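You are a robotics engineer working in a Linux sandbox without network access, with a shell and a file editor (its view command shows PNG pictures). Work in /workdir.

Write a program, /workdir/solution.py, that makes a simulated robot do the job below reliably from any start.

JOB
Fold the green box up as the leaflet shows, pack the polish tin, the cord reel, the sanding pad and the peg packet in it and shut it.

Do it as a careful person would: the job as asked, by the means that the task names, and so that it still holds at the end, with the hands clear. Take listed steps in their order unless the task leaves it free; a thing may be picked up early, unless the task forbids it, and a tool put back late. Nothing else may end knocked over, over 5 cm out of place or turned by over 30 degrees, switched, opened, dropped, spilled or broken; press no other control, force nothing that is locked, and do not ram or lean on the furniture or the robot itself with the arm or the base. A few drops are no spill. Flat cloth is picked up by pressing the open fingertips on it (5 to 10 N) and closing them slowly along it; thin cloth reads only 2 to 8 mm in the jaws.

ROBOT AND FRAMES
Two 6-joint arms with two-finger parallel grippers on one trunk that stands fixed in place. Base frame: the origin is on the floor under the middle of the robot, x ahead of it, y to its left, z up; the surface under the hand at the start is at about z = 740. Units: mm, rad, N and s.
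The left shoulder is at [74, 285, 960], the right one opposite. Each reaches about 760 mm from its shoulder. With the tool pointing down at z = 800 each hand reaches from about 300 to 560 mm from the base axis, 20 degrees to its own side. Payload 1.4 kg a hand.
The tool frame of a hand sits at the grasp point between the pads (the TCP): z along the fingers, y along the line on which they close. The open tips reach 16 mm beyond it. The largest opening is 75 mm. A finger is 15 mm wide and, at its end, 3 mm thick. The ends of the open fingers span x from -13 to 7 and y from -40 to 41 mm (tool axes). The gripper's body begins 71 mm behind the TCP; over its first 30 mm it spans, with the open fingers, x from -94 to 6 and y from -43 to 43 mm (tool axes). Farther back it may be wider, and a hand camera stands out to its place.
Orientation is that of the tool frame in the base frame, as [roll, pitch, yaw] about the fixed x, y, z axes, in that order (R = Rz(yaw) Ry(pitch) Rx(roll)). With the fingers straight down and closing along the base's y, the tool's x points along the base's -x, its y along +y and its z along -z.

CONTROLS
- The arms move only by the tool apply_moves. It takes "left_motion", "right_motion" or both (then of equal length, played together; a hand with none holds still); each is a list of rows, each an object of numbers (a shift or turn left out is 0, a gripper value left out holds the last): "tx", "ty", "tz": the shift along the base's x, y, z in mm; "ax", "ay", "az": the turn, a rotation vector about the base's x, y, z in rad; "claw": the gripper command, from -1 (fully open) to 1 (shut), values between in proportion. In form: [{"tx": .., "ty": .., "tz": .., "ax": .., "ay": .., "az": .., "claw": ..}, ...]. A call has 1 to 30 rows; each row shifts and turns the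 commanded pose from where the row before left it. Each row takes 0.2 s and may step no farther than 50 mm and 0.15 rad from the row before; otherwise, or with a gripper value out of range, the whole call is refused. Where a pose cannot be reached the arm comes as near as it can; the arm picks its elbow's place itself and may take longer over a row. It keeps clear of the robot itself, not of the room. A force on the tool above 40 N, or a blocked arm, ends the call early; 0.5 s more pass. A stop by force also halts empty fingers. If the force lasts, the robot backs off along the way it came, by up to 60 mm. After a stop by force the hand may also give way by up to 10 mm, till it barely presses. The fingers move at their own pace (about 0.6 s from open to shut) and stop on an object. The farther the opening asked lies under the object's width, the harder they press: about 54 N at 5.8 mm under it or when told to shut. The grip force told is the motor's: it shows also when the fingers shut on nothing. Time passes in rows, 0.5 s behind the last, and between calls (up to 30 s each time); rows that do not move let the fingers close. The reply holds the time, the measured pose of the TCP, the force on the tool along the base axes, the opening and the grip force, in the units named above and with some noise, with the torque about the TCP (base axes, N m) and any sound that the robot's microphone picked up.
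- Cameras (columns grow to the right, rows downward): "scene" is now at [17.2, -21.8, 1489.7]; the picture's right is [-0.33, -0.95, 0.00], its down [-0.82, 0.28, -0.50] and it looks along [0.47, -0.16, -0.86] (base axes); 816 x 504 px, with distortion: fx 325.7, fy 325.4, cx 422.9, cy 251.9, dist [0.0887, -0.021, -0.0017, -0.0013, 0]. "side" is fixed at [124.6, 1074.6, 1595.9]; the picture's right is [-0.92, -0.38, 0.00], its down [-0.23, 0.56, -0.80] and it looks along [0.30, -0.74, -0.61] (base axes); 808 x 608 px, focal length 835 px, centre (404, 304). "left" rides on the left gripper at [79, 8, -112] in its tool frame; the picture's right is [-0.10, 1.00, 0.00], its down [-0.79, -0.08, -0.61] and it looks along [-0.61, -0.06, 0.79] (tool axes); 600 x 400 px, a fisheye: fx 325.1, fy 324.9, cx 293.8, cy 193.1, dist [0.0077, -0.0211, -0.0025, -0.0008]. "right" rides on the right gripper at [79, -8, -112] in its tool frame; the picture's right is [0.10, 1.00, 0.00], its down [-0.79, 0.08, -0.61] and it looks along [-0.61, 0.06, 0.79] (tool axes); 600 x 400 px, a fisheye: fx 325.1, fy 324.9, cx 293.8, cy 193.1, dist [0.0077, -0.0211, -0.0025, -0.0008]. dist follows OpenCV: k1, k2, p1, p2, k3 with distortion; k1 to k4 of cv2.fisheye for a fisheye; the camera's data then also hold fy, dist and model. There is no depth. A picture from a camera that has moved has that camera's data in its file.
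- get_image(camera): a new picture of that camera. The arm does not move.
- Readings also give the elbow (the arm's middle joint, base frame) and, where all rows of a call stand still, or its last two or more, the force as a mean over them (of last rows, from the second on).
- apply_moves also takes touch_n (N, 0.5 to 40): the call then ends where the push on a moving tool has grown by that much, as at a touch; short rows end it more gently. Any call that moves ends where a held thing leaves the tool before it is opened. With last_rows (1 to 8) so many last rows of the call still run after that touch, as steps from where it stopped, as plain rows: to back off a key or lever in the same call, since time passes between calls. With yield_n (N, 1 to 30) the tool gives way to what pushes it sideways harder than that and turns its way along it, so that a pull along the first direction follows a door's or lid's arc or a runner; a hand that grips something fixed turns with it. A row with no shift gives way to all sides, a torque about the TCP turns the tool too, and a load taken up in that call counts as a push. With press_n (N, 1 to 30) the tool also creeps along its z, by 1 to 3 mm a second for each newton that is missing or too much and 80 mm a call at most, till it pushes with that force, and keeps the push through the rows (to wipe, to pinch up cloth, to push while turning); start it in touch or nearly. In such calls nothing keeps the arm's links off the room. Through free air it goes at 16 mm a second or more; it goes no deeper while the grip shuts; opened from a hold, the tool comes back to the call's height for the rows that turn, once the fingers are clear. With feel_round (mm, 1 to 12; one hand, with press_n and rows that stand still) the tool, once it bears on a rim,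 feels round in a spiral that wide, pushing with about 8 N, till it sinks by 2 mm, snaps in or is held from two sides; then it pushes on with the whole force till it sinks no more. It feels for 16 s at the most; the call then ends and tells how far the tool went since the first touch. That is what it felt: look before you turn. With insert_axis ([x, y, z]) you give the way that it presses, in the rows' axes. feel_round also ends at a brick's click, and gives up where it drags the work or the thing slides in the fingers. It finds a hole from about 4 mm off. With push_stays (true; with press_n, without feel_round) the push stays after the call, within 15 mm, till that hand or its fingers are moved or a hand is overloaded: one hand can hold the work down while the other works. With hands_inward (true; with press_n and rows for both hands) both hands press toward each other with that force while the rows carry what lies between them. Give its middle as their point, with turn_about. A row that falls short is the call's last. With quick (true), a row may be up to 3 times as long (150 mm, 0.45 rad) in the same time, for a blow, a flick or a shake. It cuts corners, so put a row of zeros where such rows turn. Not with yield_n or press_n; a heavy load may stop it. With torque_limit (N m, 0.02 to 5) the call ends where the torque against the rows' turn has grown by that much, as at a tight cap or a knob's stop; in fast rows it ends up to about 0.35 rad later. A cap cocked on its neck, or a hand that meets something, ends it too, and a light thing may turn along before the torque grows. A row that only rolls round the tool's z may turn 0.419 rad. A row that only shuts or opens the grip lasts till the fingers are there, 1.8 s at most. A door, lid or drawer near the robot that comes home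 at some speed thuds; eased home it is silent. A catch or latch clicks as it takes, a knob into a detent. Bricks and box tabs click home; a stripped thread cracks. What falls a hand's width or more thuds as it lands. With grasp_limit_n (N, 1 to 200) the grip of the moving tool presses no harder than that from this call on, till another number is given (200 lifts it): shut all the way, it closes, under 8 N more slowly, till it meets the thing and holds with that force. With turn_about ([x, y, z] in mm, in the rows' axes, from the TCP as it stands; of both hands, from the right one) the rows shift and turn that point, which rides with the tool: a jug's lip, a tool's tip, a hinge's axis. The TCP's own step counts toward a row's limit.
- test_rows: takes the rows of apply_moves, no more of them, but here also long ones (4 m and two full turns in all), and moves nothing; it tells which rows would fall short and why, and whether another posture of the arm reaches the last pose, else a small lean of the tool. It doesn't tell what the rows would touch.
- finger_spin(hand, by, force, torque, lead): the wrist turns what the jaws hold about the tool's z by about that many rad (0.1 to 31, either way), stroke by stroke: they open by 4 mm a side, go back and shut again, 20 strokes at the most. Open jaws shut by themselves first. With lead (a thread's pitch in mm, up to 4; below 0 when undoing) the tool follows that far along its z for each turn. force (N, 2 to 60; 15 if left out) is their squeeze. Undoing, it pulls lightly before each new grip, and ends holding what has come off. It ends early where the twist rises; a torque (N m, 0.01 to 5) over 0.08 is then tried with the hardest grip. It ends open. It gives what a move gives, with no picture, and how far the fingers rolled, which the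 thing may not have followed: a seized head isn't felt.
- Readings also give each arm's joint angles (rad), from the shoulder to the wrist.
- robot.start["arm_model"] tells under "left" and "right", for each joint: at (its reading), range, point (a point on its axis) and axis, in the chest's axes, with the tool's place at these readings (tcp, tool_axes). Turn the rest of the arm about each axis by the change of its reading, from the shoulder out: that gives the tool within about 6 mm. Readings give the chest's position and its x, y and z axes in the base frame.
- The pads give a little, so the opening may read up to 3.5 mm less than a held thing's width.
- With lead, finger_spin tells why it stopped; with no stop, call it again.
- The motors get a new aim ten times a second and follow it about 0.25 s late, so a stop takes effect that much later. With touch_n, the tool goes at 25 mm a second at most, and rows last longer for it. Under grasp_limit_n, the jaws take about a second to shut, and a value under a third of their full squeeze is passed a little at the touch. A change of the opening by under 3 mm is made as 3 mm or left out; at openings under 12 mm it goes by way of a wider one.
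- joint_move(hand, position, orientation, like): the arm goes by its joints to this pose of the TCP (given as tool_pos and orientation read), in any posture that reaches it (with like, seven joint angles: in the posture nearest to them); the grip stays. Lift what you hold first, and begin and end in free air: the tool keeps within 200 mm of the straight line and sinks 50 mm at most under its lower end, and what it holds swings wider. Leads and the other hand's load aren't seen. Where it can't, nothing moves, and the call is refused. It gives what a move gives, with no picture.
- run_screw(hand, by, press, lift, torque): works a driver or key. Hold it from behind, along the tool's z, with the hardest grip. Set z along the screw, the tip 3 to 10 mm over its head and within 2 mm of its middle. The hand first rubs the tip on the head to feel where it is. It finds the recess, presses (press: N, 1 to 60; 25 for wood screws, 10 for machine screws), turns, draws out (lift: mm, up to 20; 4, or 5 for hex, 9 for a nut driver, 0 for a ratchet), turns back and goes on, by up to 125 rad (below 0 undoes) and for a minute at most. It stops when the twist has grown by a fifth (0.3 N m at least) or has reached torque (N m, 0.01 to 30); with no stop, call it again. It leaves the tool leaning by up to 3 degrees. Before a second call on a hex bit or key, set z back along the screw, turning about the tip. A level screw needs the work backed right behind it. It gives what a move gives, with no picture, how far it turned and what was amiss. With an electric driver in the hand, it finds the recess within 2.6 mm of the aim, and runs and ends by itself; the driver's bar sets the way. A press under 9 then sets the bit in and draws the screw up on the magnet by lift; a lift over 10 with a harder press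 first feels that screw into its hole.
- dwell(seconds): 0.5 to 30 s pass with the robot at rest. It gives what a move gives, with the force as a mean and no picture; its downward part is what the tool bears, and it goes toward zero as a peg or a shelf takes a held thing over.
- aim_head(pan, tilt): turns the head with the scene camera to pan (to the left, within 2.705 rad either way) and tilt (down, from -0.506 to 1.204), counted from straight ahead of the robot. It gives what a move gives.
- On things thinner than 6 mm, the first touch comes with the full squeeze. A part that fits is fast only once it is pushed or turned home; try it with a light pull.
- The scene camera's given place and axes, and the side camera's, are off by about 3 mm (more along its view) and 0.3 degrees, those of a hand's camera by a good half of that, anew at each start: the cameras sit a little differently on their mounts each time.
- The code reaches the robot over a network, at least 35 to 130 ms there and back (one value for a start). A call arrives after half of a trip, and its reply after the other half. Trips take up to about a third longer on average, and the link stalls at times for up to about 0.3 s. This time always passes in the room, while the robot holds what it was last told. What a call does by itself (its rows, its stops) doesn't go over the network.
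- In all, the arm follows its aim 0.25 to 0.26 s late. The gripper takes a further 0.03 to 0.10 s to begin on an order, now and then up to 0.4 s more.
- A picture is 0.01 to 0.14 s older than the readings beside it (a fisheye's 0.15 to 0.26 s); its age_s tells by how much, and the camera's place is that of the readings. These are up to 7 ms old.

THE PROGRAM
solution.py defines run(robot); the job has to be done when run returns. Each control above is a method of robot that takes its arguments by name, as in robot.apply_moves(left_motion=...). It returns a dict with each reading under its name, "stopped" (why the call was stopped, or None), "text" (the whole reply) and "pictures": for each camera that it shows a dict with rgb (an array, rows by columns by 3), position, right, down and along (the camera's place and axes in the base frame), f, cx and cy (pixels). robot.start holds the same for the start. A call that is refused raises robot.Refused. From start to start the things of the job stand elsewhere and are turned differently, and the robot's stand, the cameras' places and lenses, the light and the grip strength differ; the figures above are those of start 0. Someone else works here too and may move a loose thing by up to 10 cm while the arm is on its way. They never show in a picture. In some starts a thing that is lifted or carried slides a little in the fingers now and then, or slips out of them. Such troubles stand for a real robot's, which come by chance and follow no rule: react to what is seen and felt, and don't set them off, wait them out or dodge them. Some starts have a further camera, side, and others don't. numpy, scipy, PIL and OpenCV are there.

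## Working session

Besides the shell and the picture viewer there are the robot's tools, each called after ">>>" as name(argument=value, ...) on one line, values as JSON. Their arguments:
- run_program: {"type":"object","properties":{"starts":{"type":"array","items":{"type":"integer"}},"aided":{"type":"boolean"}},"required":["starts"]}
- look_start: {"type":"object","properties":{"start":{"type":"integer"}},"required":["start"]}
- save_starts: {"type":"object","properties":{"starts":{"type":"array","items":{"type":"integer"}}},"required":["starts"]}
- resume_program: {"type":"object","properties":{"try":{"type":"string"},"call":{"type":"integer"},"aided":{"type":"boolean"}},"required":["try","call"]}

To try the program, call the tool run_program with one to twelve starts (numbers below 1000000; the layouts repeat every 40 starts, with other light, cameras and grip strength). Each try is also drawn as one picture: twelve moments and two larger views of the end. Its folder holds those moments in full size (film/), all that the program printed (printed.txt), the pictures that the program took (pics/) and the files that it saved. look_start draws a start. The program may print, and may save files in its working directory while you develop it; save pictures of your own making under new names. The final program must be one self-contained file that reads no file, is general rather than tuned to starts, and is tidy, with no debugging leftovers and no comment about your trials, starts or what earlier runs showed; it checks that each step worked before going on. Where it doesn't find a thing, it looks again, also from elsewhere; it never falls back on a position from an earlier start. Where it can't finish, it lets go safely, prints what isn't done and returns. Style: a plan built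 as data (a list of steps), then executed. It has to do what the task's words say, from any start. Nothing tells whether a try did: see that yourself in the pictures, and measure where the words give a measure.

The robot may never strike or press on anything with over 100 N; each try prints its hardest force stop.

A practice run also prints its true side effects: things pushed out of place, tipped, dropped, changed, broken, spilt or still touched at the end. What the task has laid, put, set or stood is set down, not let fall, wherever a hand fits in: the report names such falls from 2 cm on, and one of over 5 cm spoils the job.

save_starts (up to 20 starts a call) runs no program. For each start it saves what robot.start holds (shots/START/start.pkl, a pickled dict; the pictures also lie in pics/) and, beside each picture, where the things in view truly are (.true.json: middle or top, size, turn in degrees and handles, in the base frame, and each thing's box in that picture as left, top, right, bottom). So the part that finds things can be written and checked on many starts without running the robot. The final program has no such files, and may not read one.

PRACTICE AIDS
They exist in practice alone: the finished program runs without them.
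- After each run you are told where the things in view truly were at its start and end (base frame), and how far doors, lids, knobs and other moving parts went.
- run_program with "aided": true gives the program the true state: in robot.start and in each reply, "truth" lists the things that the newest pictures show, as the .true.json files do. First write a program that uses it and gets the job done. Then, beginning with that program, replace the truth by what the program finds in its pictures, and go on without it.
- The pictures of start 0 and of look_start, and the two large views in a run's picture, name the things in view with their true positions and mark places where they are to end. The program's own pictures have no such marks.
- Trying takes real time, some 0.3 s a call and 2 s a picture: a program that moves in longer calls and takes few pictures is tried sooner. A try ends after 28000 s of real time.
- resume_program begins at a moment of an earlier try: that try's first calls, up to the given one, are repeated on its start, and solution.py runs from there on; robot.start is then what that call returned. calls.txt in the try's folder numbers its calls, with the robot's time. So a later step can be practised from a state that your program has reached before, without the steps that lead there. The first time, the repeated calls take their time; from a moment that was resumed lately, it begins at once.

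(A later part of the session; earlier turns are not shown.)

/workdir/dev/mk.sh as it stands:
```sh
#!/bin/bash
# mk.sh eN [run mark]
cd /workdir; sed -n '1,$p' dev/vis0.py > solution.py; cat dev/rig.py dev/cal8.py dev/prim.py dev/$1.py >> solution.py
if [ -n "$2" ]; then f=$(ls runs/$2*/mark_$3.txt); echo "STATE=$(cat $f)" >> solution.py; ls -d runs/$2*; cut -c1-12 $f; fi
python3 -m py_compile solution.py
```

```bash
cd /workdir && cat src/p3.py && cat src/p4.py
```

```text
# ---------------------------------------------------------------- the robot

class Key:
    """A place in some frame for a point of the hand, with the hand's turn, its opening and its push."""

    def __init__(self, frame, p, R, opening=None, push=(0, 0, 0), tip=TIP, rows=1, grip=False):
        self.p, self.R, self.push = at(frame, p), frame[:3, :3] @ R, frame[:3, :3] @ push
        self.opening, self.tip, self.rows, self.grip = opening, vec(*tip), rows, grip

    @property
    def pose(self):
        return pose(self.R, self.p - self.R @ self.tip)

    def but(self, shift=0, **changes):
        key = copy.copy(self)
        vars(key).update(changes, p=self.p + shift)
        return key

    def back(self, length):
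        """The key drawn back along the fingers, with no push."""
        return self.but(-length * self.R[:, 2], push=np.zeros(3), rows=1)

    def over(self, height, **changes):
        """The same key at a height above the bench, with no push."""
        return self.but(vec(0, 0, TABLE + height - self.p[2]), **{'push': np.zeros(3), 'rows': 1, **changes})


class Stopped(Trouble):
    """The robot has ended a move early."""


class Rig:
    """The robot, with what is known of its errors, of the bench and of the things on it."""

    def __init__(self, robot):
        self.robot, self.reading = robot, dict(robot.start)
        self.arms = {hand: Arm(hand, inv(self.read(hand)) @ camera_pose(robot.start['pictures'][hand])) for hand in HANDS}
        self.command = {hand: self.read(hand) for hand in HANDS}
        self.jaws = {hand: self.opening(hand) for hand in HANDS}
        self.last = {hand: Key(self.read(hand), (0, 0, 0), np.eye(3), tip=(0, 0, 0)) for hand in HANDS}
        self.head_error, self.sightings, self.placements, self.colours = np.zeros(6), [], [], {}
        self.box, self.bench, self.things, self.sounds, self.retry = Box(x=400, y=100), None, {}, [], 0

    def call(self, control, **arguments):
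        reply = getattr(self.robot, control)(**arguments)
        self.reading.update(reply)
        self.sounds += re.findall(r'click', reply['text'])
        return reply

    def wait(self, seconds):
        self.call('dwell', seconds=seconds)

    def read(self, hand):
        return pose(Rotation.from_euler('xyz', self.reading[hand + '_orientation']).as_matrix(), self.reading[hand + '_tool_pos'])

    def opening(self, hand):
        return self.reading[hand + '_opening']

    def tool(self, hand):
        return self.arms[hand].tool(backward(hand, self.read(hand)))

    def miss(self, hand, key):
        """How far the hand's point is short of the key."""
        return key.p - at(self.tool(hand), key.tip)

    # ------------------------------------------------------------ moving

    def aim(self, hand, key):
        """The joint angles to ask for: the soft joints give the push when they are held back from them."""
        q = self.arms[hand].joints(key.pose)
        T, points, axes = forward(hand, q)
        return np.clip(q + np.cross(axes, at(T, key.tip) - points) @ key.push / 1000 / STIFFNESS, LOW, HIGH)

    def path(self, hand, start, key, count):
        """Poses from start to the key: the tool turns as the joints would take it, and goes round the trunk on long ways."""
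        q0, q1, poses = backward(hand, start), self.aim(hand, key), [start]
        a, b = start[:3, 3], forward(hand, q1)[0][:3, 3]
        for t in np.linspace(0, 1, count + 1)[1:]:
            p = a + t * (b - a)
            if norm(b - a) > 200:
                p[:2] *= max(1, min(380, norm(a[:2]) + t * (norm(b[:2]) - norm(a[:2]))) / norm(p[:2]))
            T = pose(forward(hand, q0 + t * (q1 - q0))[0][:3, :3], p)
            poses.append(forward(hand, np.clip(backward(hand, T), LOW, HIGH))[0])
        return poses[-1], np.array([apart(b, a) / (1, 1, 1, 200, 200, 200) for a, b in zip(poses, poses[1:])])

    def rows(self, keys, step):
        """The rows that take each hand to its key, all in the same time."""
        count = max(key.rows for key in keys.values())
        while True:
            paths = {hand: self.path(hand, self.command[hand], key, count) for hand, key in keys.items()}
            size = max(max(norm(s[:3]) / step, norm(s[3:]) / 0.12) for _, steps in paths.values() for s in steps)
            if size <= 1:
                break
            count = int(np.ceil(count * size))
        rows = {}
        for hand, key in keys.items():
            self.command[hand], steps = paths[hand]
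            rows[hand] = [dict(zip(('tx', 'ty', 'tz', 'ax', 'ay', 'az'), s.tolist())) for s in steps]
            if key.grip or key.opening is not None:
                openings = np.zeros(count) if key.grip else np.linspace(self.jaws[hand], key.opening, count + 1)[1:]
                for row, opening in zip(rows[hand], openings):
                    row['claw'] = float(np.clip(1 - opening / 37.5, -1, 1))
                self.jaws[hand] = openings[-1]
            self.last[hand] = key
        return rows

    def go(self, hand, *keys, **options):
        self.together([{hand: key} for key in keys], **options)

    def together(self, stages, step=20, retries=2, **options):
        """Take the hands through the stages, each a key for every hand that moves; after a stop, go on from there."""
        hands = list(stages[0])
        for hand in hands:
            if self.last[hand].grip:
                self.jaws[hand] = self.opening(hand)
        parts = [self.rows(stage, step) for stage in stages]
        stage_of = [i for i, part in enumerate(parts) for _ in part[hands[0]]]
        rows = {hand + '_motion': [row for part in parts for row in part[hand]] for hand in hands}
        for first in range(0, len(stage_of), 30):
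            reply = self.call('apply_moves', **{name: r[first:first + 30] for name, r in rows.items()}, **options)
            short = re.search(r'out of reach.*', reply['text'])
            if reply['stopped'] or short:
                row = re.search(r'row (\d+)', reply['stopped'] or short.group())
                stage = stage_of[min(first + (int(row.group(1)) - 1 if row else 0), len(stage_of) - 1)]
                return self.go_on(stages[stage:], reply['stopped'], step, retries, options)

    def go_on(self, stages, stop, step, retries, options):
        """After a stop, try the rest again; a place that is just out of reach is passed over."""
        short = max(norm(self.miss(hand, key)) for hand, key in stages[0].items())
        self.sync(*(HANDS if stop else stages[0]))
        for hand in HANDS:
            if hand in stages[0]:
                self.jaws[hand], self.last[hand] = self.opening(hand), self.here(hand, stages[0][hand])
            elif stop and self.last[hand].push.any():
                self.go(hand, self.last[hand], retries=0)
        if stop and not retries:
            raise Stopped(stop)
        if not stop and short > 12:
            raise Trouble('a place is out of reach')
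        if stop or stages[1:]:
            self.together(stages if stop else stages[1:], step, retries - bool(stop), **options)

    def here(self, hand, key):
        """The key, moved to where the hand has got to."""
        return key.but(-self.miss(hand, key), R=self.tool(hand)[:3, :3], push=np.zeros(3), opening=None, rows=4)

    def sync(self, *hands):
        """In free air: count further moves from where the hands have got to, which takes out their sag."""
        for hand in hands:
            self.command[hand] = self.read(hand)

    def hover(self, hand, key, height, **changes):
        """Bring the empty hand over a key, with the fingers set for it."""
        self.go(hand, key.over(height, **changes), step=40, grasp_limit_n=200)
        if abs(self.opening(hand) - self.jaws[hand]) > 6:
            self.wait(1)
        self.sync(hand)

    def lift(self, hand, height=110):
        """Ease the push off and go straight up."""
        key = self.last[hand].but(push=np.zeros(3), opening=None, grip=False, rows=3)
        if key.p[2] < TABLE + height:
            self.go(hand, key.but(vec(0, 0, 4)), key.over(height), step=25)

    def park(self, *hands):
        for hand in hands:
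            self.lift(hand)
            key = Key(BENCH, (280, 1.4 * SHOULDER[hand][1], 170), lean(0, 10), 75)
            if norm(key.p - self.last[hand].p) > 1:
                self.go(hand, key, step=45)

    def servo(self, hand, keys, bias=0, passes=2, mask=1, limit=25, gain=0.9, **options):
        """Go through the keys, shifted by a bias that grows by what the hand falls short of the last."""
        for _ in range(passes):
            self.go(hand, *[key.but(bias) for key in keys], **options)
            keys, miss = keys[-1:], self.miss(hand, keys[-1])
            miss = mask @ miss if np.ndim(mask) else miss
            bias = np.clip(bias + gain * miss, -limit, limit)
            if norm(miss) < 2:
                break
        return bias

    def fits(self, hand, key, margin=6):
        """Whether the arm reaches the key and keeps off the big things on the bench there."""
        q = self.arms[hand].joints(key.pose)
        if room(q) < margin:
            return False
        balls = self.arms[hand].balls(q, 75)
        return (self.bench.clearance(balls) > balls[:, 3] - 0.35 * (balls[:, 2] - TABLE)).all()

    def allowed(self, hand, *keys):
        """Whether the robot itself finds nothing in the way of these keys."""
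        start, rows = self.command[hand], []
        for key in keys:
            start, steps = self.path(hand, start, key, 2)
            rows += [dict(zip(('tx', 'ty', 'tz', 'ax', 'ay', 'az'), s.tolist())) for s in steps]
        return 'short by' not in self.call('test_rows', **{hand + '_motion': rows})['text']

    # ------------------------------------------------------------ looking

    def camera(self, name, given):
        """Where a camera truly is, from the place that the robot gives for it."""
        if name == 'scene':
            return nudged(given, self.head_error)
        return self.arms[name].camera(backward(name, given @ inv(self.arms[name].mount)))

    def look(self, name):
        picture = self.call('get_image', camera=name)['pictures'][name]
        balls = [arm.balls(backward(hand, self.read(hand)), self.opening(hand))[:-3 if hand == name else None]
                 for hand, arm in self.arms.items()]
        return View(picture, self.camera(name, camera_pose(picture)), np.concatenate(balls))

    def sight(self, name, view, rough=False):
        """Note where a camera was in relation to the box, for the calibration."""
        view.T = self.camera(name, camera_pose(view.picture))
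        T, information, share = fit_camera(view, self.box, rough)
        if share < 0.6:
            return False
        weights = inv(np.linalg.cholesky(0.5 * inv(information) + 0.09 * np.eye(6)))
        self.sightings.append((name, camera_pose(view.picture), len(self.placements) - 1, T, weights))
        self.colours.setdefault(name, []).extend(bench_colours(view, self.box)[::10])
        return True

    def adjust(self):
        """Fit the arms' and the head's errors, and the box's places, to all the sightings."""
        def residuals(x):
            self.arms[LEFT].error, self.arms[RIGHT].error, self.head_error = x[:15], x[15:30], x[30:36]
            moves = [box.frame @ flat(*d) @ inv(box.frame) for box, d in zip(self.placements, x[36:].reshape(-1, 3))]
            return np.concatenate([weights @ apart(self.camera(name, given), moves[i] @ T)
                                   for name, given, i, T, weights in self.sightings])
        x = np.r_[self.arms[LEFT].error, self.arms[RIGHT].error, self.head_error, np.zeros(3 * len(self.placements))]
        spread = np.r_[Arm.SPREAD, Arm.SPREAD, [4] * 3, [1.3] * 3, [8, 8, 2] * len(self.placements)]
        for scale in (20, 2):
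            x, _ = settle(residuals, x, spread, scale)
        residuals(x)
        box = self.placements[-1]
        (px, py, _), yaw = at(box.frame, (*x[-3:-1], 0)), box['yaw'] + x[-1]
        return box.but({'x': px, 'y': py, 'yaw': yaw})

    def colour(self, name):
        return np.median(self.colours[name], 0)

    def track(self, *hands, scans=()):
        """Bring the box up to date: its place and its folds; scans name folds to be sought anew, and between which angles."""
        views = [self.look(name) for name in ('scene', *hands)]
        box, share = self.follow(views, self.box)
        if share < 0.5:
            yaws = self.box['yaw'] + np.arange(-60, 61, 6)
            box, share = max((box, share), self.follow(views, search_box(views[0], self.box, yaws)[1]), key=lambda fit: fit[1])
        for name, low, high in scans:
            box = box.but({name: scan_fold(views, box, name, np.arange(low, high + 1, 2.5))})
        if scans:
            box, share = self.follow(views, box)
        if share < 0.35:
            raise Trouble('the box is not seen')
        self.box = box
        return views

    @staticmethod
    def follow(views, box):
        spread = {'x': 10, 'y': 10, 'yaw': 4, **{name: 3 for name in NAMES if box[name]}}
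        box, _, share = fit_box(views, box, spread)
        return box, share

    def expect(self, folds):
        self.box = self.box.but(folds)

    def spot(self, name, camera, view, x, y):
        """Look for a thing on the bench within x and y; gives its place, or None."""
        top = Map(view, x, y, THINGS[name][2], 2)
        free = (top.points[..., 0] > self.bench.edge(top.points[..., 1]) - 20) & (self.bench.clearance(top.points) > -10)
        signs = [(2 * like * free - 1) * top.shown for like in likeness(name, top, self.colour(camera), self.box)]
        score, *place = search_thing(name, top, *signs)
        return vec(*place) if score > LEAST_FIT[name] else None


# ---------------------------------------------------------------- getting ready

def survey(rig):
    """Find the blank, the bench's edge and what else stands there."""
    rig.park(*HANDS)
    for pan, tilt in ((0, 1.0), (0.4, 0.9), (-0.4, 0.9)):
        rig.call('aim_head', pan=pan, tilt=tilt)
        view = rig.look('scene')
        fits = [rig.follow([view], search_box(view, rig.box, np.arange(start, start + 180, 6))[1]) for start in (-90, 90)]
        box, share = max(fits, key=lambda fit: fit[1])
        if share > 0.6:
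            rig.box, rig.colours['scene'] = box.but({'yaw': wrap(box['yaw'])}), list(bench_colours(view, box))
            rig.go(RIGHT, Key(BENCH, (310, -130, 190), lean(0, 10), 75), step=45)
            rig.bench = Bench([view, rig.look('scene')], rig.colour('scene'), box)
            return
    raise Trouble('the blank is not found')


def viewpoints(rig, hand, count):
    """Postures, as unlike each other as can be, in which a hand's camera has a good view of the blank."""
    arm, chance, found = rig.arms[hand], np.random.default_rng(len(rig.sightings)), []
    for u, v, far, toward, tilt, spin in chance.uniform((-60, -120, 170, -180, 0, -110), (60, 260, 340, 180, 40, 110), (2500, 6)):
< truncated lines 301-323 >
... if rig.allowed(hand, key):
                rig.go(hand, key, key.but(rows=2), step=40)
                views.append((hand, rig.look(hand)))
                rough = sum(sighting[0] == hand for sighting in rig.sightings) < 4
                if rig.sight(*views[-1], rough) and rough:
                    rig.adjust()
        rig.park(hand)
    for _ in range(2):
        rig.box = rig.placements[-1] = rig.adjust()
        del rig.sightings[known:]
        for view in views:
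            rig.sight(*view)
    box = rig.adjust()
    rig.track()
    if norm(apart(rig.box.frame, box.frame)) > 6:
        del rig.sightings[known:]
        raise Trouble('the blank has moved')
    if min(sum(sighting[0] == hand for sighting in rig.sightings) for hand in HANDS) < count * 0.6:
        raise Trouble('too few views of the blank')


# ---------------------------------------------------------------- moving the box

WORK_Y = 10
INWARD = {LEFT: -90, RIGHT: 90}
HEEL = (5, 0, 16)


def work_x(rig, overhang=0):
    """Where the box is best worked on; further in if the fingers need the bench so far before its middle."""
    edge = rig.bench.edge(WORK_Y)
    return max(np.clip(edge + 155, 368, 385), edge + 95, edge + overhang)


def route(rig, x, y=WORK_Y):
    """Places by which the box can be slid to its work place, clear of what stands there and safely on the bench."""
    box, middle = rig.box, vec(0, 60, 0)
    X, Y = np.meshgrid(np.arange(200, 661, 15.), np.arange(-100, 501, 15.), indexing='ij')
    grid = np.stack([X, Y, 0 * X], -1)
    rim = box.but({'x': 0, 'y': 0, 'yaw': 0}).place(RIM_PANEL, RIM_POINT)[::8] - middle
    ends = at(box.frame, middle), at(flat(x, y), middle)
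    options = []
    for turn in (-wrap(box['yaw']), -wrap(box['yaw']) + 360 * np.sign(wrap(box['yaw']))):
        count = int(max(abs(turn) / 10, norm((ends[1] - ends[0])[:2]) / 25)) + 1
        cost, totals = norm((grid - ends[0])[..., :2], axis=-1) ** 2, []
        for t in np.linspace(0, 1, count + 1)[1:]:
            points = grid[:, :, None] + rim @ rz(box['yaw'] + t * turn).T
            faults = (25 - rig.bench.clearance(points).min(-1), rig.bench.edge(Y) + 85 - X, 130 - points[..., 0].min(-1))
            totals.append(cost)
            cost = minimum_filter(cost, 5) + sum(np.maximum(fault, 0) ** 2 for fault in faults) + 30 + \
                norm((grid - ends[0] - t * (ends[1] - ends[0]))[..., :2], axis=-1) ** 2 / 100
        spots = [ends[1]]
        for total in totals[:0:-1]:
            near = np.abs(grid - spots[-1])[..., :2].max(-1) < 38
            spots.append(grid[near][total[near].argmin()])
        yaws = box['yaw'] + turn * np.linspace(0, 1, count + 1)[1:]
        frames = [BENCH @ flat(*spot[:2], yaw) @ flat(*-middle[:2]) for spot, yaw in zip(spots[::-1], yaws)]
        options.append((cost[norm((grid - ends[1])[..., :2], axis=-1) < 12].min(), [box.frame] + frames))
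    return min(options, key=lambda option: option[0])[1]


def facing(hand, tilt):
    """The turn of a hand that reaches in from its own side."""
    return lean(INWARD[hand], tilt, INWARD[hand])


class Grip:
    """A way for a hand to stand astride a standing side, near its crease."""

    def __init__(self, hand, su, v, spin=None, tilt=30):
        spin = INWARD[hand] if spin is None else spin
        self.hand, self.su, self.v, self.R = hand, su, v, lean(spin, tilt, spin)

    def key(self, frame, opening=3, angle=90, push=0, **more):
        point = (self.su * (86.5 + 8 * cos(angle)), self.v, HALF + 8 * sin(angle))
        return Key(frame, point, ry(self.su * (90 - angle)) @ self.R, opening, (0, 0, -push), HEEL, grip=opening <= 3, **more)

    def take(self, rig):
        frame = rig.box.frame
        rig.hover(self.hand, self.key(frame, 58), 100)
        rig.go(self.hand, self.key(frame, 58), self.key(frame, 16, rows=4), self.key(frame, rows=5), grasp_limit_n=200)
        if not 1 < rig.opening(self.hand) < 5:
            raise Trouble('the side is not in the fingers')


def standing(rig):
    return [su for su in SIDE if rig.box[SIDE[su]] > 35]


def choose_grip(rig, frames):
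    """The grip that can follow the route farthest, and the part of the route that it can follow."""
    def ease(grip, frame):
        key = grip.key(frame)
        if key.p[0] < 255 or not rig.fits(grip.hand, key) or not rig.fits(grip.hand, key.over(100)):
            return 0
        return min(room(rig.arms[grip.hand].joints(key.pose)), 30)

    choices = []
    for way in product(HANDS, standing(rig), (-35, 35), (-90, 90), (30, 8)):
        grip = Grip(*way)
        eases = list(takewhile(bool, (ease(grip, frame) for frame in frames)))
        if len(eases) > 1:
            choices.append((len(eases) + min(eases) / 40 + 0.1 * (grip.hand == LEFT), grip, frames[:len(eases)]))
    for _, grip, part in sorted(choices, key=lambda choice: -choice[0]):
        rig.park(*[hand for hand in HANDS if hand != grip.hand])
        if rig.allowed(grip.hand, grip.key(part[0]).over(100), *map(grip.key, part[::3] + part[-1:]), grip.key(part[-1]).over(100)):
            return grip, part
    raise Trouble('the box is out of reach')


def tow(rig, frames):
    """Take the box by a standing side and bring it along its route, as far as one hand can follow."""
    grip, frames = choose_grip(rig, frames)
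    grip.take(rig)
    bias = rig.servo(grip.hand, [grip.key(frame, rows=2) for frame in frames], mask=LEVEL, step=14)
    end, opened = frames[-1], grip.key(frames[-1], 50, rows=5)
    rig.go(grip.hand, opened.but(bias), opened.over(100))
    rig.expect({'x': end[0, 3], 'y': end[1, 3], 'yaw': np.degrees(np.arctan2(end[1, 0], end[0, 0]))})


def place_box(rig, overhang=0, y=WORK_Y):
    """Bring the box to where both hands can work on it."""
    x = work_x(rig, overhang)
    for _ in range(6):
        if -5 < rig.box['x'] - x < 14 and abs(rig.box['y'] - y) < 20 and abs(wrap(rig.box['yaw'])) < 7:
            return
        tow(rig, route(rig, x + 2, y))
        rig.park(*HANDS)
        rig.track()
    raise Trouble('the box will not go to its place')


def slide(rig, hand, start, shift, force):
    """Press the fingertips on something and draw it along."""
    down = vec(0, 0, -force)
    push = down + 0.45 * force * shift / norm(shift)
    rig.hover(hand, start, 95)
    rig.go(hand, start.but(vec(0, 0, 12)), start.but(push=down, rows=4), start.but(push=push, rows=2),
           start.but(shift, push=push), start.but(shift, push=down, rows=3), step=12)
    rig.lift(hand)


def nudge_blank(rig):
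    """Slide the flat blank toward where the left hand can raise a side."""
    shift = vec(work_x(rig, 175) - rig.box['x'], 0.3 * (170 - rig.box['y']), 0) * 1.3
    for tilt, (u, v) in product((10, 30), ((0, 60), (-60, 60), (60, 60))):
        start = Key(rig.box.frame, (u, v, 3), rz(-rig.box['yaw']) @ lean(0, tilt), 0)
        if rig.fits(LEFT, start) and rig.fits(LEFT, start.but(shift)):
            slide(rig, LEFT, start, shift, 8)
            rig.expect({'x': rig.box['x'] + 0.7 * shift[0], 'y': rig.box['y'] + 0.7 * shift[1]})
            rig.park(LEFT)
            return rig.track()
    raise Trouble('the blank is out of reach')


# ---------------------------------------------------------------- moving the things

GRASP = (0, 0, 13)


def in_box(rig, place):
    return np.abs(at(inv(rig.box.frame), (*place[:2], TABLE))[:2]).max() < 72 and rig.box['front wall'] > 80


def find_things(rig):
    """Bring the places of the things up to date; missing ones are looked for by the hand's camera too."""
    rig.park(*HANDS)
    view = rig.look('scene')
    places = {name: rig.spot(name, 'scene', view, (140, 840), (-600, 500)) for name in THINGS}
    for x, y in [(rig.box['x'] - 30, rig.box['y'] - 30), *product((300, 480), (-420, -220))]:
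        missing = [name for name, place in places.items() if place is None]
        key = Key(BENCH, (x, y, 140), lean(0, 10 if x < 400 else 25), 75)
        if missing and rig.fits(RIGHT, key):
            rig.go(RIGHT, key, key.but(rows=2), step=40)
            view = rig.look(RIGHT)
            places.update({name: rig.spot(name, RIGHT, view, (x - 120, x + 360), (y - 220, y + 220)) for name in missing})
    rig.things = {name: place for name, place in places.items() if place is not None}


def outline_gap(points, name, place):
    """How near some points come to a thing."""
    hull = footprint(name, *place)[:, :2].astype(np.float32)
    return -max(cv2.pointPolygonTest(hull, (float(x), float(y)), True) for x, y, *_ in points)


def fingers_free(rig, name, key):
    """Whether the open fingers come down clear of the other things and of the box's standing parts."""
    points = at(key.pose, [(x, side * (key.opening / 2 + y), 8) for x in (-22, -5, 10) for side in (-1, 1) for y in (0, 8)])
    rim = rig.box.place(RIM_PANEL, RIM_POINT)
    return (norm(points[:, None, :2] - rim[rim[:, 2] > TABLE + 10, :2], axis=-1) > 6).all() and \
        all(outline_gap(points, other, place) > 5 for other, place in rig.things.items() if other != name)


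def find_grasp(rig, name, goals, tilts):
    """Keys to take a thing where it stands and to set it down at the first goal (a frame) that can be served.

    An oblong thing may be taken somewhat askew: it turns straight as the fingers shut.
    """
    x, y, yaw = rig.things[name]
    for askew, tilt, opening in product((0, 15, -15, 30, -30), tilts, (75, THINGS[name][1] + 16)):
        if opening < 75 and askew or is_round(name) and askew not in (0, 15):
            continue
        for spin in sorted(askew + (np.arange(-120, 121, 30) if is_round(name) else wrap(yaw, 180) + vec(-180, 0, 180)), key=abs):
            take = Key(BENCH, (x, y, 7 + 2 * HALF * in_box(rig, (x, y))), lean(spin, tilt, spin), opening, tip=GRASP)
            if rig.fits(RIGHT, take) and rig.fits(RIGHT, take.over(75)) and fingers_free(rig, name, take):
                leaves = (Key(goal, (0, 0, 7), lean(0, tilt), tip=GRASP) for goal in goals)
                leave = next((key for key in leaves if rig.fits(RIGHT, key) and rig.fits(RIGHT, key.over(85))), None)
                if leave and rig.allowed(RIGHT, take.over(75), take.but(vec(-8, 0, 0)), take.over(75), leave.over(85), leave):
                    return take, leave
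    return None


def close_in(rig, name, goals, tilts):
    """Bring the open hand over a thing and check its place with the hand's camera; gives the grasp, if there is one."""
    for _ in range(5):
        grasp = find_grasp(rig, name, goals, tilts)
        if not grasp:
            return None
        (take, leave), (x, y, yaw) = grasp, rig.things[name]
        rig.hover(RIGHT, take, 75)
        rig.wait(0.5)
        place = rig.spot(name, RIGHT, rig.look(RIGHT), (x - 130, x + 130), (y - 130, y + 130))
        if place is None:
            break
        shift, turn = vec(*place[:2] - (x, y), 0), 0 if is_round(name) else wrap(place[2] - yaw, 180)
        rig.things[name] = vec(*place[:2], yaw + turn)
        if norm(shift) < 15 and abs(turn) < 18:
            return take.but(shift, R=rz(turn) @ take.R), leave
    raise Trouble(f'the {name} is not where it was')


def carry(rig, name, grasp, height):
    """Take the thing that lies under the hand and set it down."""
    (take, leave), width = grasp, THINGS[name][1]
    rig.servo(RIGHT, [take.over(35), take.but(rows=3)], mask=LEVEL, limit=6)
    rig.go(RIGHT, rig.last[RIGHT].but(grip=True, rows=6), grasp_limit_n=20)
    if not width - 8 < rig.opening(RIGHT) < width + 4:
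        raise Trouble(f'the {name} is not in the fingers')
    leave = leave.but(grip=True)
    rig.go(RIGHT, take.over(height, grip=True), leave.over(height), retries=0)
    rig.sync(RIGHT)
    rig.go(RIGHT, leave.but(vec(0, 0, 10)), leave.but(push=vec(0, 0, -1.5), rows=3), retries=0)
    rig.go(RIGHT, leave.but(grip=False, opening=rig.opening(RIGHT) + 11, rows=4), leave.over(110, grip=False))


def draw_nearer(rig, name):
    """Slide a thing that cannot be grasped where it stands, with the fingertips hooked over its far edge."""
    x, y, yaw = rig.things[name]
    away = vec(x, y) - SHOULDER[RIGHT][:2]
    toward, length = np.degrees(np.arctan2(away[1], away[0])), np.clip(norm(away) - 510, 60, 150)
    for turn, tilt, share in product((0, 25, -25, 50, -50, 90, -90), (40, 50, 60, 66), (1, 0.6)):
        way = vec(cos(toward + turn), sin(toward + turn), 0)
        rim = max(d for d in range(45) if outline_gap([vec(x, y, 0) + d * way], name, (x, y, yaw)) < 0)
        start = Key(BENCH, vec(x, y, 12) + (rim + 16) * way, lean(toward, tilt, toward - 90), 0)
        shift = -share * (length + 16) * way
        track = vec(x, y, 0) + np.linspace(0, 1, 6)[1:, None] * shift
        free = all(outline_gap(track, other, place) > 40 for other, place in rig.things.items() if other != name)
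        keys = [start.over(95), start, start.but(shift), start.but(shift).over(110)]
        if free and box_gap(track, [rig.box.frame]) > 35 and all(rig.fits(RIGHT, key, 4) for key in keys) and rig.allowed(RIGHT, *keys):
            return slide(rig, RIGHT, start, shift, 3)
    raise Trouble(f'the {name} is out of reach')


def box_gap(points, frames):
    """How near some points come to the flat blank at any of these places."""
    rim = np.concatenate([at(frame, RIM_POINT[::4]) for frame in frames])
    return norm(np.asarray(points)[:, None, :2] - rim[:, :2], axis=-1).min()


def in_the_way(rig, points, frames):
    """Whether some points lie where the box is to pass, or where the hands work round it."""
    x, y = np.asarray(points).T[:2]
    return box_gap(points, frames) < 30 or \
        ((x > work_x(rig) - 175) & (x < work_x(rig, 157) + 175) & (y > WORK_Y - 255)).any()


def set_aside(rig, name, frames):
    """Move a thing to a free spot out of the way, where it can be taken well."""
    x, y, _ = rig.things[name]
    spots = [(sx, sy) for sx in range(340, 620, 15) for sy in range(-470, -100, 15)
             if sx > rig.bench.edge(sy) + 55 and rig.bench.clearance((sx, sy)) > 75
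             and all(outline_gap([(sx, sy)], other, place) > 58 for other, place in rig.things.items() if other != name)
             and not in_the_way(rig, footprint(name, sx, sy, 0), frames)]
    spots.sort(key=lambda spot: np.hypot(spot[0] - x, 0.5 * (spot[1] - y)) + abs(spot[0] - 440))
    grasp = close_in(rig, name, [BENCH @ flat(*spot) for spot in spots], (10, 22, 0, -15, 33, 42))
    if grasp:
        carry(rig, name, grasp, 45)
    else:
        draw_nearer(rig, name)


def clear_way(rig):
    """Set the things aside that lie where the box is to be worked on."""
    frames = route(rig, work_x(rig) + 2)
    for _ in range(10):
        find_things(rig)
        names = [name for name, place in rig.things.items() if in_the_way(rig, footprint(name, *place), frames)]
        if not names:
            return
        set_aside(rig, min(names, key=lambda name: norm(rig.things[name][:2] - SHOULDER[RIGHT][:2])), frames)
    raise Trouble('the things are still in the way')
```

```bash
cd /workdir && cat src/dev.py mk.sh sm.sh mv.sh tmp/pr.py; ls runs | tail -30
```

```text
# ================================================================ DEV ONLY
import pickle, base64, zlib, time, traceback
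np.set_printoptions(precision=1, suppress=True, linewidth=220, formatter={'float': lambda x: f'{x:.1f}', 'int': str})
D = dict(n=0, truth={}, t0=time.time())
KNOWN = ('time:', 'left_', 'right_', 'chest', 'head pan', 'left joints allow', 'right joints allow', 'taken', 'stops so far')
OLD = {'near': 'left', 'far': 'right'}
def P(*a):
    with open('out.txt', 'a') as f: print(f"[{D['n']}]", *a, file=f)
def tname(n):
    if n == 'tuck': return 'lid flap'
    w = n.split(); return ' '.join([OLD.get(w[0], w[0])] + w[1:]).replace('wing', 'lid wing')
def short(n): return {'front wall': 'FW', 'back wall': 'BW', 'inner wall': 'IW', 'wall top': 'WT'}.get(n) or (''.join(w[0] for w in n.split()) if ' ' in n else n[:3])
def true_box():
    t = D['truth']; b = t.get('green box')
    if not b: return None
    return Box(x=b['centre'][0], y=b['centre'][1], yaw=b['yaw'], **{n: t[tname(n)]['now'] for n in NAMES[1:] if 'now' in t.get(tname(n), {})})
def tstr(rig):
    t = true_box()
    if not t: return ' '.join(f"{short(n)}={rig.box[n]:.0f}" for n in ['x', 'y', 'yaw'] + NAMES if rig.box[n])
    b = rig.box
    return f"at {t['x']:.0f},{t['y']:.0f},{t['yaw']:.0f} err {b['x']-t['x']:.1f},{b['y']-t['y']:.1f},{wrap(b['yaw']-t['yaw']):.1f} " + ' '.join(
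        f"{short(n)}={t[n]:.0f}" + (f"({b[n]-t[n]:+.0f})" if abs(b[n] - t[n]) > 4 else '') for n in NAMES[1:] if changed(n, t[n]) or abs(b[n] - t[n]) > 4)
def changed(n, v, k='shown'):
    s = D.setdefault(k, {})
    if abs(s.get(n, 0) - v) > 2.5: s[n] = v; return True
_call = Rig.call
def call(self, control, **k):
    D['n'] += 1; r = _call(self, control, **k)
    for t in r.get('truth') or []: D['truth'][t['name'].replace('green box ', '')] = t
    for l in r['text'].split('\n'):
        if l and not any(l.startswith(x) for x in KNOWN) and (control != 'test_rows' or DEV.get('tests')): P('  TEXT', l.replace('; the commanded pose is now the measured one', '').replace(', approached as far as the arm can', '')[:150])
    if control == 'apply_moves':
        with open('moves.txt', 'a') as f:
            for h in HANDS:
                if h + '_motion' in k or self.last[h].push.any():
                    key, R = self.last[h], self.box.frame[:3, :3]
                    if h + '_motion' not in k and not DEV.get('holder'): continue
                    tool = R.T @ self.arms[h].tool(backward(h, self.read(h)))[:3, :3] @ key.R.T @ R
                    lag = np.degrees(backward(h, self.command[h]) - backward(h, self.read(h)))
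                    print(f"[{D['n']}]", h[0].upper() if h + '_motion' in k else h[0], len(k.get(h + '_motion', ())), 'at', at(inv(self.box.frame), key.p).round().astype(int), 'miss', self.miss(h, key) @ R, 'ang', np.degrees(unrot(tool)), 'push', (key.push @ R).round().astype(int),
                          'F', (np.array(r[h + '_wrist_force']) @ R).round().astype(int), 'lag', int(np.abs(lag[3:]).max()), round(norm((self.command[h] - self.read(h))[:3, 3])), 'o', self.opening(h), 'STOP' if r['stopped'] else '', file=f)
        if D.get('step') and any(w in D['step'] for w in DEV.get('peek', ())):
            D['n'] += 1; p = _call(self, 'get_image', camera=DEV.get('cam', 'scene'))
            for t in p.get('truth') or []: D['truth'][t['name'].replace('green box ', '')] = t
            t = true_box()
            with open('moves.txt', 'a') as f: f.seek(f.tell() - 1); f.truncate(); print(' |', f"{t['x']:.0f},{t['y']:.0f},{t['yaw']:.0f}", *[f"{short(n)}={t[n]:.0f}" for n in NAMES[1:] if changed(n, t[n], 'peeked')], *[f"{t[n]:.1f}" for n in DEV.get('show', ())], file=f)
    return r
Rig.call = call
_together = Rig.together
def together(self, stages, *a, **k):
    if DEV.get('split') and any(w in D['step'] for w in DEV.get('peek', ())):
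        for stage in stages: _together(self, [stage], *a, **k)
    else: _together(self, stages, *a, **k)
Rig.together = together
_look = Rig.look
def look(self, name):
    v = _look(self, name)
    if DEV.get('save'):
        pic = dict(v.picture); pic['rgb'] = None
        pickle.dump(dict(picture=pic, T=v.T, balls=np.array([(*at(v.T, c), r) for c, r in v.balls]), box=dict(self.box), true=dict(true_box() or {}), truth={k: D['truth'].get(k) for k in THINGS},
                         colour=self.colour(name) if name in self.colours else None, step=D.get('step')), open(f"v{D['n']:04d}_{name}.pkl", 'wb'))
    return v
Rig.look = look
_track = Rig.track
def track(self, *a, **k):
    try: r = _track(self, *a, **k)
    except Trouble:
        P('  LOST', tstr(self))
        if not DEV.get('cheat'): raise
        r = None; self.box = true_box()
    P('  track', ''.join(x[0] for x in a), tstr(self), f"sh={D.get('share', 0):.2f}"); t = true_box()
    if DEV.get('cheat') and t:
        if np.hypot(t['x'] - self.box['x'], t['y'] - self.box['y']) > 9: self.box = self.box.but({n: t[n] for n in ('x', 'y', 'yaw')}); P('  CHEAT place')
        self.box = self.box.but({n: t[n] if abs(t[n]) > 3 else 0 for n in NAMES[1:] if abs(t[n] - self.box[n]) > 5})
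    return r
_follow = Rig.follow
def follow(*a, **k):
    r = _follow(*a, **k); D['share'] = r[1]; return r
Rig.follow = staticmethod(follow)
Rig.track = track
_spot = Rig.spot
def spot(self, name, camera, *a):
    r = _spot(self, name, camera, *a); t = D['truth'].get(name)
    if r is None: P('  spot', name, camera, 'NONE')
    elif t:
        e = r - (*t['centre'][:2], t['yaw']); e[2] = 0 if is_round(name) else wrap(e[2], 180)
        if camera != 'scene' or np.abs(e).max() > 6: P('  spot', name, camera, r, 'err', e)
    return r
Rig.spot = spot
def traced(f):
    def g(rig, *a, **k):
        P(' ', f.__name__, *[round(x) if isinstance(x, float) else x for x in a if isinstance(x, (str, int, float))])
        try: return f(rig, *a, **k)
        except Trouble as e: raise
    return g
def state(rig): return {k: v for k, v in vars(rig).items() if k not in ('robot', 'reading')}
class U(pickle.Unpickler):
    def find_class(self, m, n): return globals()[n] if n in ('Arm', 'Box', 'Key', 'Bench') else super().find_class(m, n)
def plain(o):
    if isinstance(o, Box): return ('@Box', dict(o))
    if isinstance(o, (Arm, Key, Bench)): return ('@' + type(o).__name__, plain(vars(o)))
    if isinstance(o, dict): return {k: plain(v) for k, v in o.items()}
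    if isinstance(o, list): return [plain(v) for v in o]
    return o
def unplain(o):
    if isinstance(o, tuple) and len(o) == 2 and isinstance(o[0], str) and o[0].startswith('@'):
        if o[0] == '@Box': return Box(o[1])
        x = object.__new__(globals()[o[0][1:]]); vars(x).update(unplain(o[1])); return x
    if isinstance(o, dict): return {k: unplain(v) for k, v in o.items()}
    if isinstance(o, list): return [unplain(v) for v in o]
    return o
def run(robot):
    if 'STATES' in globals():
        st = min((pickle.loads(zlib.decompress(base64.b64decode(x))) for x in STATES), key=lambda st: abs(st['reading']['time'] - robot.start['time'])); D.update(st['D']); D['t0'] = time.time()
        rig = object.__new__(Rig); vars(rig).update(unplain(st['rig'])); rig.robot = robot; rig.reading = {**st['reading'], **robot.start}; first = st['number']
    else:
        rig = Rig(robot); first = 0
    globals()['TRIES'] = DEV.get('tries', 1)
    for n in DEV.get('trace', ()): globals()[n] = traced(globals()[n])
    for number, (title, step, *a) in enumerate(PLAN):
        if number < first: continue
        open(f's{number:02d}_{D["n"]}.txt', 'wb').write(base64.b64encode(zlib.compress(pickle.dumps(dict(D=D, rig=plain(state(rig)), number=number,
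             reading={k: v for k, v in rig.reading.items() if k not in ('pictures', 'truth')})))))
        if number > DEV.get('last', 99) or number >= first + DEV.get('only', 99): break
        P(f"=== {number} {title} t={rig.reading['time']:.0f} real={time.time()-D['t0']:.0f}"); D['step'] = title
        def logged(rig, *a):
            try: return step(rig, *a)
            except (Trouble, robot.Refused) as e: P('  TROUBLE', str(e)[:70]); raise
        try: trouble = attempt(rig, logged, *a)
        except Exception: P('CRASH', traceback.format_exc()[-900:]); return
        if step is calibrate:
            P('  cal', len(rig.sightings), *[rig.arms[h].error for h in HANDS], rig.head_error)
        if step is survey: P('  edge', rig.bench.line, tstr(rig))
        if trouble: P('FAILED', title, trouble); return
    P('END', f"t={rig.reading['time']:.0f} real={time.time()-D['t0']:.0f}")
#!/bin/bash
# mk.sh "DEV dict" [run-prefix step]...   |  mk.sh final
cd /workdir; cat src/p[1-9].py > solution.py
if [ "$1" != final ]; then echo "DEV = dict($1)" >> solution.py; cat src/dev.py >> solution.py; fi
shift; [ -n "$1" ] && echo "STATES = []" >> solution.py
while [ -n "$1" ]; do f=$(ls runs/$1/s$(printf %02d $2)_*.txt); echo "STATES.append('$(cat $f)')" >> solution.py; echo $f; shift; shift; done
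python3 -m py_compile solution.py
#!/bin/bash
# sm.sh run : one summary per start
for d in runs/$1_*; do echo "--- ${d#*_}"; grep -E "===|TROUBLE|FAILED|CRASH|TEXT|LOST|Error|END|CHEAT" $d/out.txt | grep -v "sound" | sed 's/ real=.*//; s/  */ /g' | cut -c1-130 | awk '/===/{sub("t=","",$NF); if ($3%5==0) printf "%s@%s ", $3, $NF; s=$3; next} {printf "\n  s%s %s ", s, $0}'; echo; done
#!/bin/bash
# mv.sh run from to : moves, compact
d=$(ls -d runs/$1* | tail -1)
awk -F'[][]' -v a=${2:-0} -v b=${3:-99999} '$2>=a && $2<=b' $d/moves.txt | sed 's/ push \[0 0 0\]//; s/ at / /; s/  |/|/; s/-0\.0/0/g; s/\.0\b//g; s/ ang \[[^]]*\]//'
import re,glob,sys
def show(f,lo,hi,n_max=22):
    out=[];prev=-9;st={}
    for l in open(f):
        m=re.match(r'\[(\d+)\] (\w) (\d+) at \[\s*(\S+)\s+(\S+)\s+(\S+)\] miss \[(\S+) (\S+) (\S+)\] ang \[(\S+) (\S+) (\S+)\].* o ([\d.]+)(.*)',l)
        n=int(m[1])
        if not lo<=n<=hi or 'push [0 0 -18]' not in l: continue
        ax=7 if abs(int(m[4]))>10 else 8
        sg=-1 if int(m[ax-3])>0 else 1
        if n>prev+6: out.append(f'\n {n}{m[2]} {m[4]},{m[5]} a{m[11 if ax==7 else 10]} z{m[9]}:'); k=0
        prev=n; k+=1
        if k>n_max: continue
        ch=''.join(f'/{a[0]}{b}' for a,b in re.findall(r'(\w+)=(-?\d+)',m[14]) if a in ('fs','ns','IW','WT'))
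        out.append(f"{'^' if m[3]=='6' else ''}{float(m[13]):.0f}" + (f"({sg*float(m[ax]):.0f})" if float(m[13])>72 else '')+ch)
    print(f.split('/')[1],' '.join(out))
for a in sys.argv[1:]:
    r,lo,hi,*k=a.split(':'); show(f'runs/{r[:3]}_start{r[4:]}/moves.txt',int(lo),int(hi),*map(int,k))
071_start3
071_start4
071_start5
071_start8
072_start8
073_start8
074_start8
075_start8
076_start8
077_start8
078_start8
079_start8
080_start8
081_start0
081_start1
081_start24
081_start28
081_start5
082_start42
082_start43
082_start47
082_start5
082_start50
082_start56
082_start59
082_start65
082_start66
082_start67
082_start68
082_start75
```

```bash
cd /workdir && ls runs/082_start43 | head -30; ls runs/082_start43/pics | wc -l; ./sm.sh 082 | head -80; python3 tmp/pr.py 082_43:0:900:24 | cut -c1-260
```

```text
calls.txt
film
film.png
moves.txt
out.txt
pics
printed.txt
s00_0.txt
s01_6.txt
s02_50.txt
s03_110.txt
s04_152.txt
s05_161.txt
s06_227.txt
s07_273.txt
s08_295.txt
s09_318.txt
s10_339.txt
s11_359.txt
s12_380.txt
s13_401.txt
solution.py
v0004_scene.pkl
v0006_scene.pkl
v0008_scene.pkl
v0009_scene.pkl
v0012_left.pkl
v0015_left.pkl
v0018_left.pkl
v0021_left.pkl
394
--- start42
0@0 5@187 10@434 
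  s14 [485] TEXT heard: click, click 15@732 20@979 25@1166 
  s25 [745] END t=1175 
--- start43
0@0 5@206 10@494 
  s13 [429] TROUBLE the flap has not come up 
  s13 [532] TROUBLE the flap has not come up 
  s13 [577] TROUBLE the flap has not come up 
  s13 [577] FAILED raise the front wall the flap has not come up 
--- start47
0@0 5@209 
  s6 [243] TROUBLE the flap has not come up 
  s6 [297] TROUBLE the flap has not come up 10@663 
  s14 [583] TEXT stopped in row 2 (right hand): the held thing left the tool 
  s14 [610] TEXT heard: click, click 15@952 20@1237 
  s24 [897] TEXT stopped in row 3 (right hand): the held thing left the tool 25@1446 
  s25 [913] END t=1454 
--- start5
0@0 
  s3 [148] TROUBLE the flap has not come up 
  s3 [218] TROUBLE the flap has not come up 
  s3 [284] TROUBLE the flap has not come up 
  s3 [284] FAILED raise one side the flap has not come up 
--- start50
0@0 5@217 10@508 
  s13 [442] TROUBLE the flap has not come up 
  s13 [537] TROUBLE the flap has not come up 
  s13 [592] TROUBLE the flap has not come up 
  s13 [592] FAILED raise the front wall the flap has not come up 
--- start56
0@0 
  s3 [94] TEXT left hand out of reach: row 8 (row 8: the arm would meet the robot's body; short by 9.0 mm and 0.035 rad) 
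  s3 [96] TEXT left hand out of reach: row 1 (row 1: the arm would meet the robot's body; short by 11.0 mm and 0.052 rad) 
  s3 [98] TEXT left hand out of reach: row 1 (row 1: the arm would meet the robot's body; short by 11.0 mm and 0.07 rad) 
  s3 [102] TEXT left hand out of reach: row 7 (row 7: the arm would meet the robot's body; short by 11.0 mm and 0.105 rad) 
  s3 [103] TROUBLE a place is out of reach 
  s3 [209] TROUBLE the flap has not come up 
  s3 [250] TEXT stopped in row 4 (left hand): the held thing left the tool 5@298 10@600 
  s14 [617] TEXT stopped in row 2 (right hand): the held thing left the tool 
  s14 [625] TEXT stopped in row 3 (right hand): the held thing left the tool 
  s14 [670] TEXT heard: click, click 15@921 20@1148 
  s24 [940] TROUBLE the tuck will not go in 
  s24 [951] TEXT stopped in row 15 (left hand): the force on the tool passed its limit at 40 N (the readings are from after the stop) 
  s24 [962] LOST at 381,38,4 err -8.1,227.3,-3.4 WT=92(+14) IW=88(-7) BW=0(+91) lid=7(+88) tuc=63(+15) ns=90(-5) nfe=90(-7) nbe=79(+5) f 
  s24 [962] TROUBLE the box is not seen 
  s24 [971] TEXT stopped in row 18 (left hand): the force on the tool passed its limit at 40 N (the readings are from after the stop) 
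  s24 [973] TEXT stopped in row 5 (left hand): the force on the tool passed its limit at 52 N (the readings are from after the stop) 
  s24 [974] TEXT stopped in row 5 (left hand): the force on the tool passed its limit at 49 N (the readings are from after the stop) 
  s24 [975] TEXT stopped in row 5 (left hand): the force on the tool passed its limit at 49 N (the readings are from after the stop) 
  s24 [975] TROUBLE stopped in row 5 (left hand): the force on the tool passed its limit a 
  s24 [975] FAILED shut the lid stopped in row 5 (left hand): the force on the tool passed its limit at 49 N (the readings are from afte 
--- start59
0@0 5@234 10@504 
  s12 [436] TROUBLE the near front ear does not stay in 
  s13 [526] TEXT stopped in row 4 (right hand): the held thing left the tool 
  s14 [588] TEXT stopped in row 3 (right hand): the held thing left the tool 
  s14 [644] TROUBLE the tabs have not clicked 
  s14 [684] TEXT stopped in row 3 (right hand): the held thing left the tool 
  s14 [742] TROUBLE the tabs have not clicked 
  s14 [782] TEXT stopped in row 3 (right hand): the held thing left the tool 
  s14 [838] TROUBLE the tabs have not clicked 
  s14 [838] FAILED roll the inner wall over and lock it the tabs have not clicked 
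--- start65
0@0 5@238 
  s6 [267] TEXT stopped in row 6 (left hand): the force on the tool passed its limit at 40 N (the readings are from after the stop) 10@542 
  s13 [466] TEXT stopped in row 3 (right hand): the held thing left the tool 
  s14 [520] TEXT stopped in row 3 (right hand): the held thing left the tool 
  s14 [535] TEXT left hand out of reach: row 6 (row 6: the arm would meet the other arm; short by 4.0 mm and 0.0 rad) 
  s14 [537] TEXT left hand out of reach: row 1 (row 1: the arm would meet the other arm; short by 18.0 mm and 0.035 rad) 
  s14 [539] TEXT right hand out of reach: row 1 (row 1: the arm would meet the other arm; short by 9.0 mm and 0.017 rad) 
  s14 [541] TEXT right hand out of reach: row 1 (row 1: the arm would meet the other arm; short by 19.0 mm and 0.0 rad) 
  s14 [542] TROUBLE a place is out of reach 
  s14 [558] TEXT left hand out of reach: row 5 (row 5: the arm would meet the robot's body; short by 13.0 mm and 0.0 rad) 
  s14 [559] TROUBLE a place is out of reach 
  s14 [573] TEXT left hand out of reach: row 5 (row 5: the arm would meet the robot's body; short by 18.0 mm and 0.0 rad) 
  s14 [574] TROUBLE a place is out of reach 
  s14 [574] FAILED roll the inner wall over and lock it a place is out of reach 
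--- start66
0@0 5@243 10@486 
082_start43 
 118L -67,40 a0.6 z-1.8: 74(1) 68 ^57/n10 74(5) 66 ^57/n52 74(11)/n23 56 48/n33 31/n57 3/n88 
 233L 66,40 a-0.5 z-1.2: 74(2) 66 ^56 75(5) 66 ^56 75(5) 66 62 58 51 46 75(2) 66 ^54 75(5) 64 56 50 46 74(3) 62 ^53 75(11) 
 404R 0,-120 a-0.8 z4.5: 75(3) 64 ^52/W3/f92 75(8) 60 ^48 74(12) 62 50 46/I3 44 24/I0 0 
 443R 0,-120 a-1.7 z2.7: 74(1) 61 ^49/W26/I12 75(16)/W8/I-1 60 ^50 74(17)/f89 60 46/W5/I5 44/I11 74(8) 60 ^48 74(20)/W1 58 41 38 74(6) 63 ^50 74(13) 64 49 46/I8 
 546R 0,-120 a-0.8 z4.7: 75(2) 64 ^52/f87 75(12)/f90 59 ^46/W28/I14 75(12)/W6/I-1 56 46/I3 44/I9 42/W3 42/I6 40/I3 39 23/I-0 0
```

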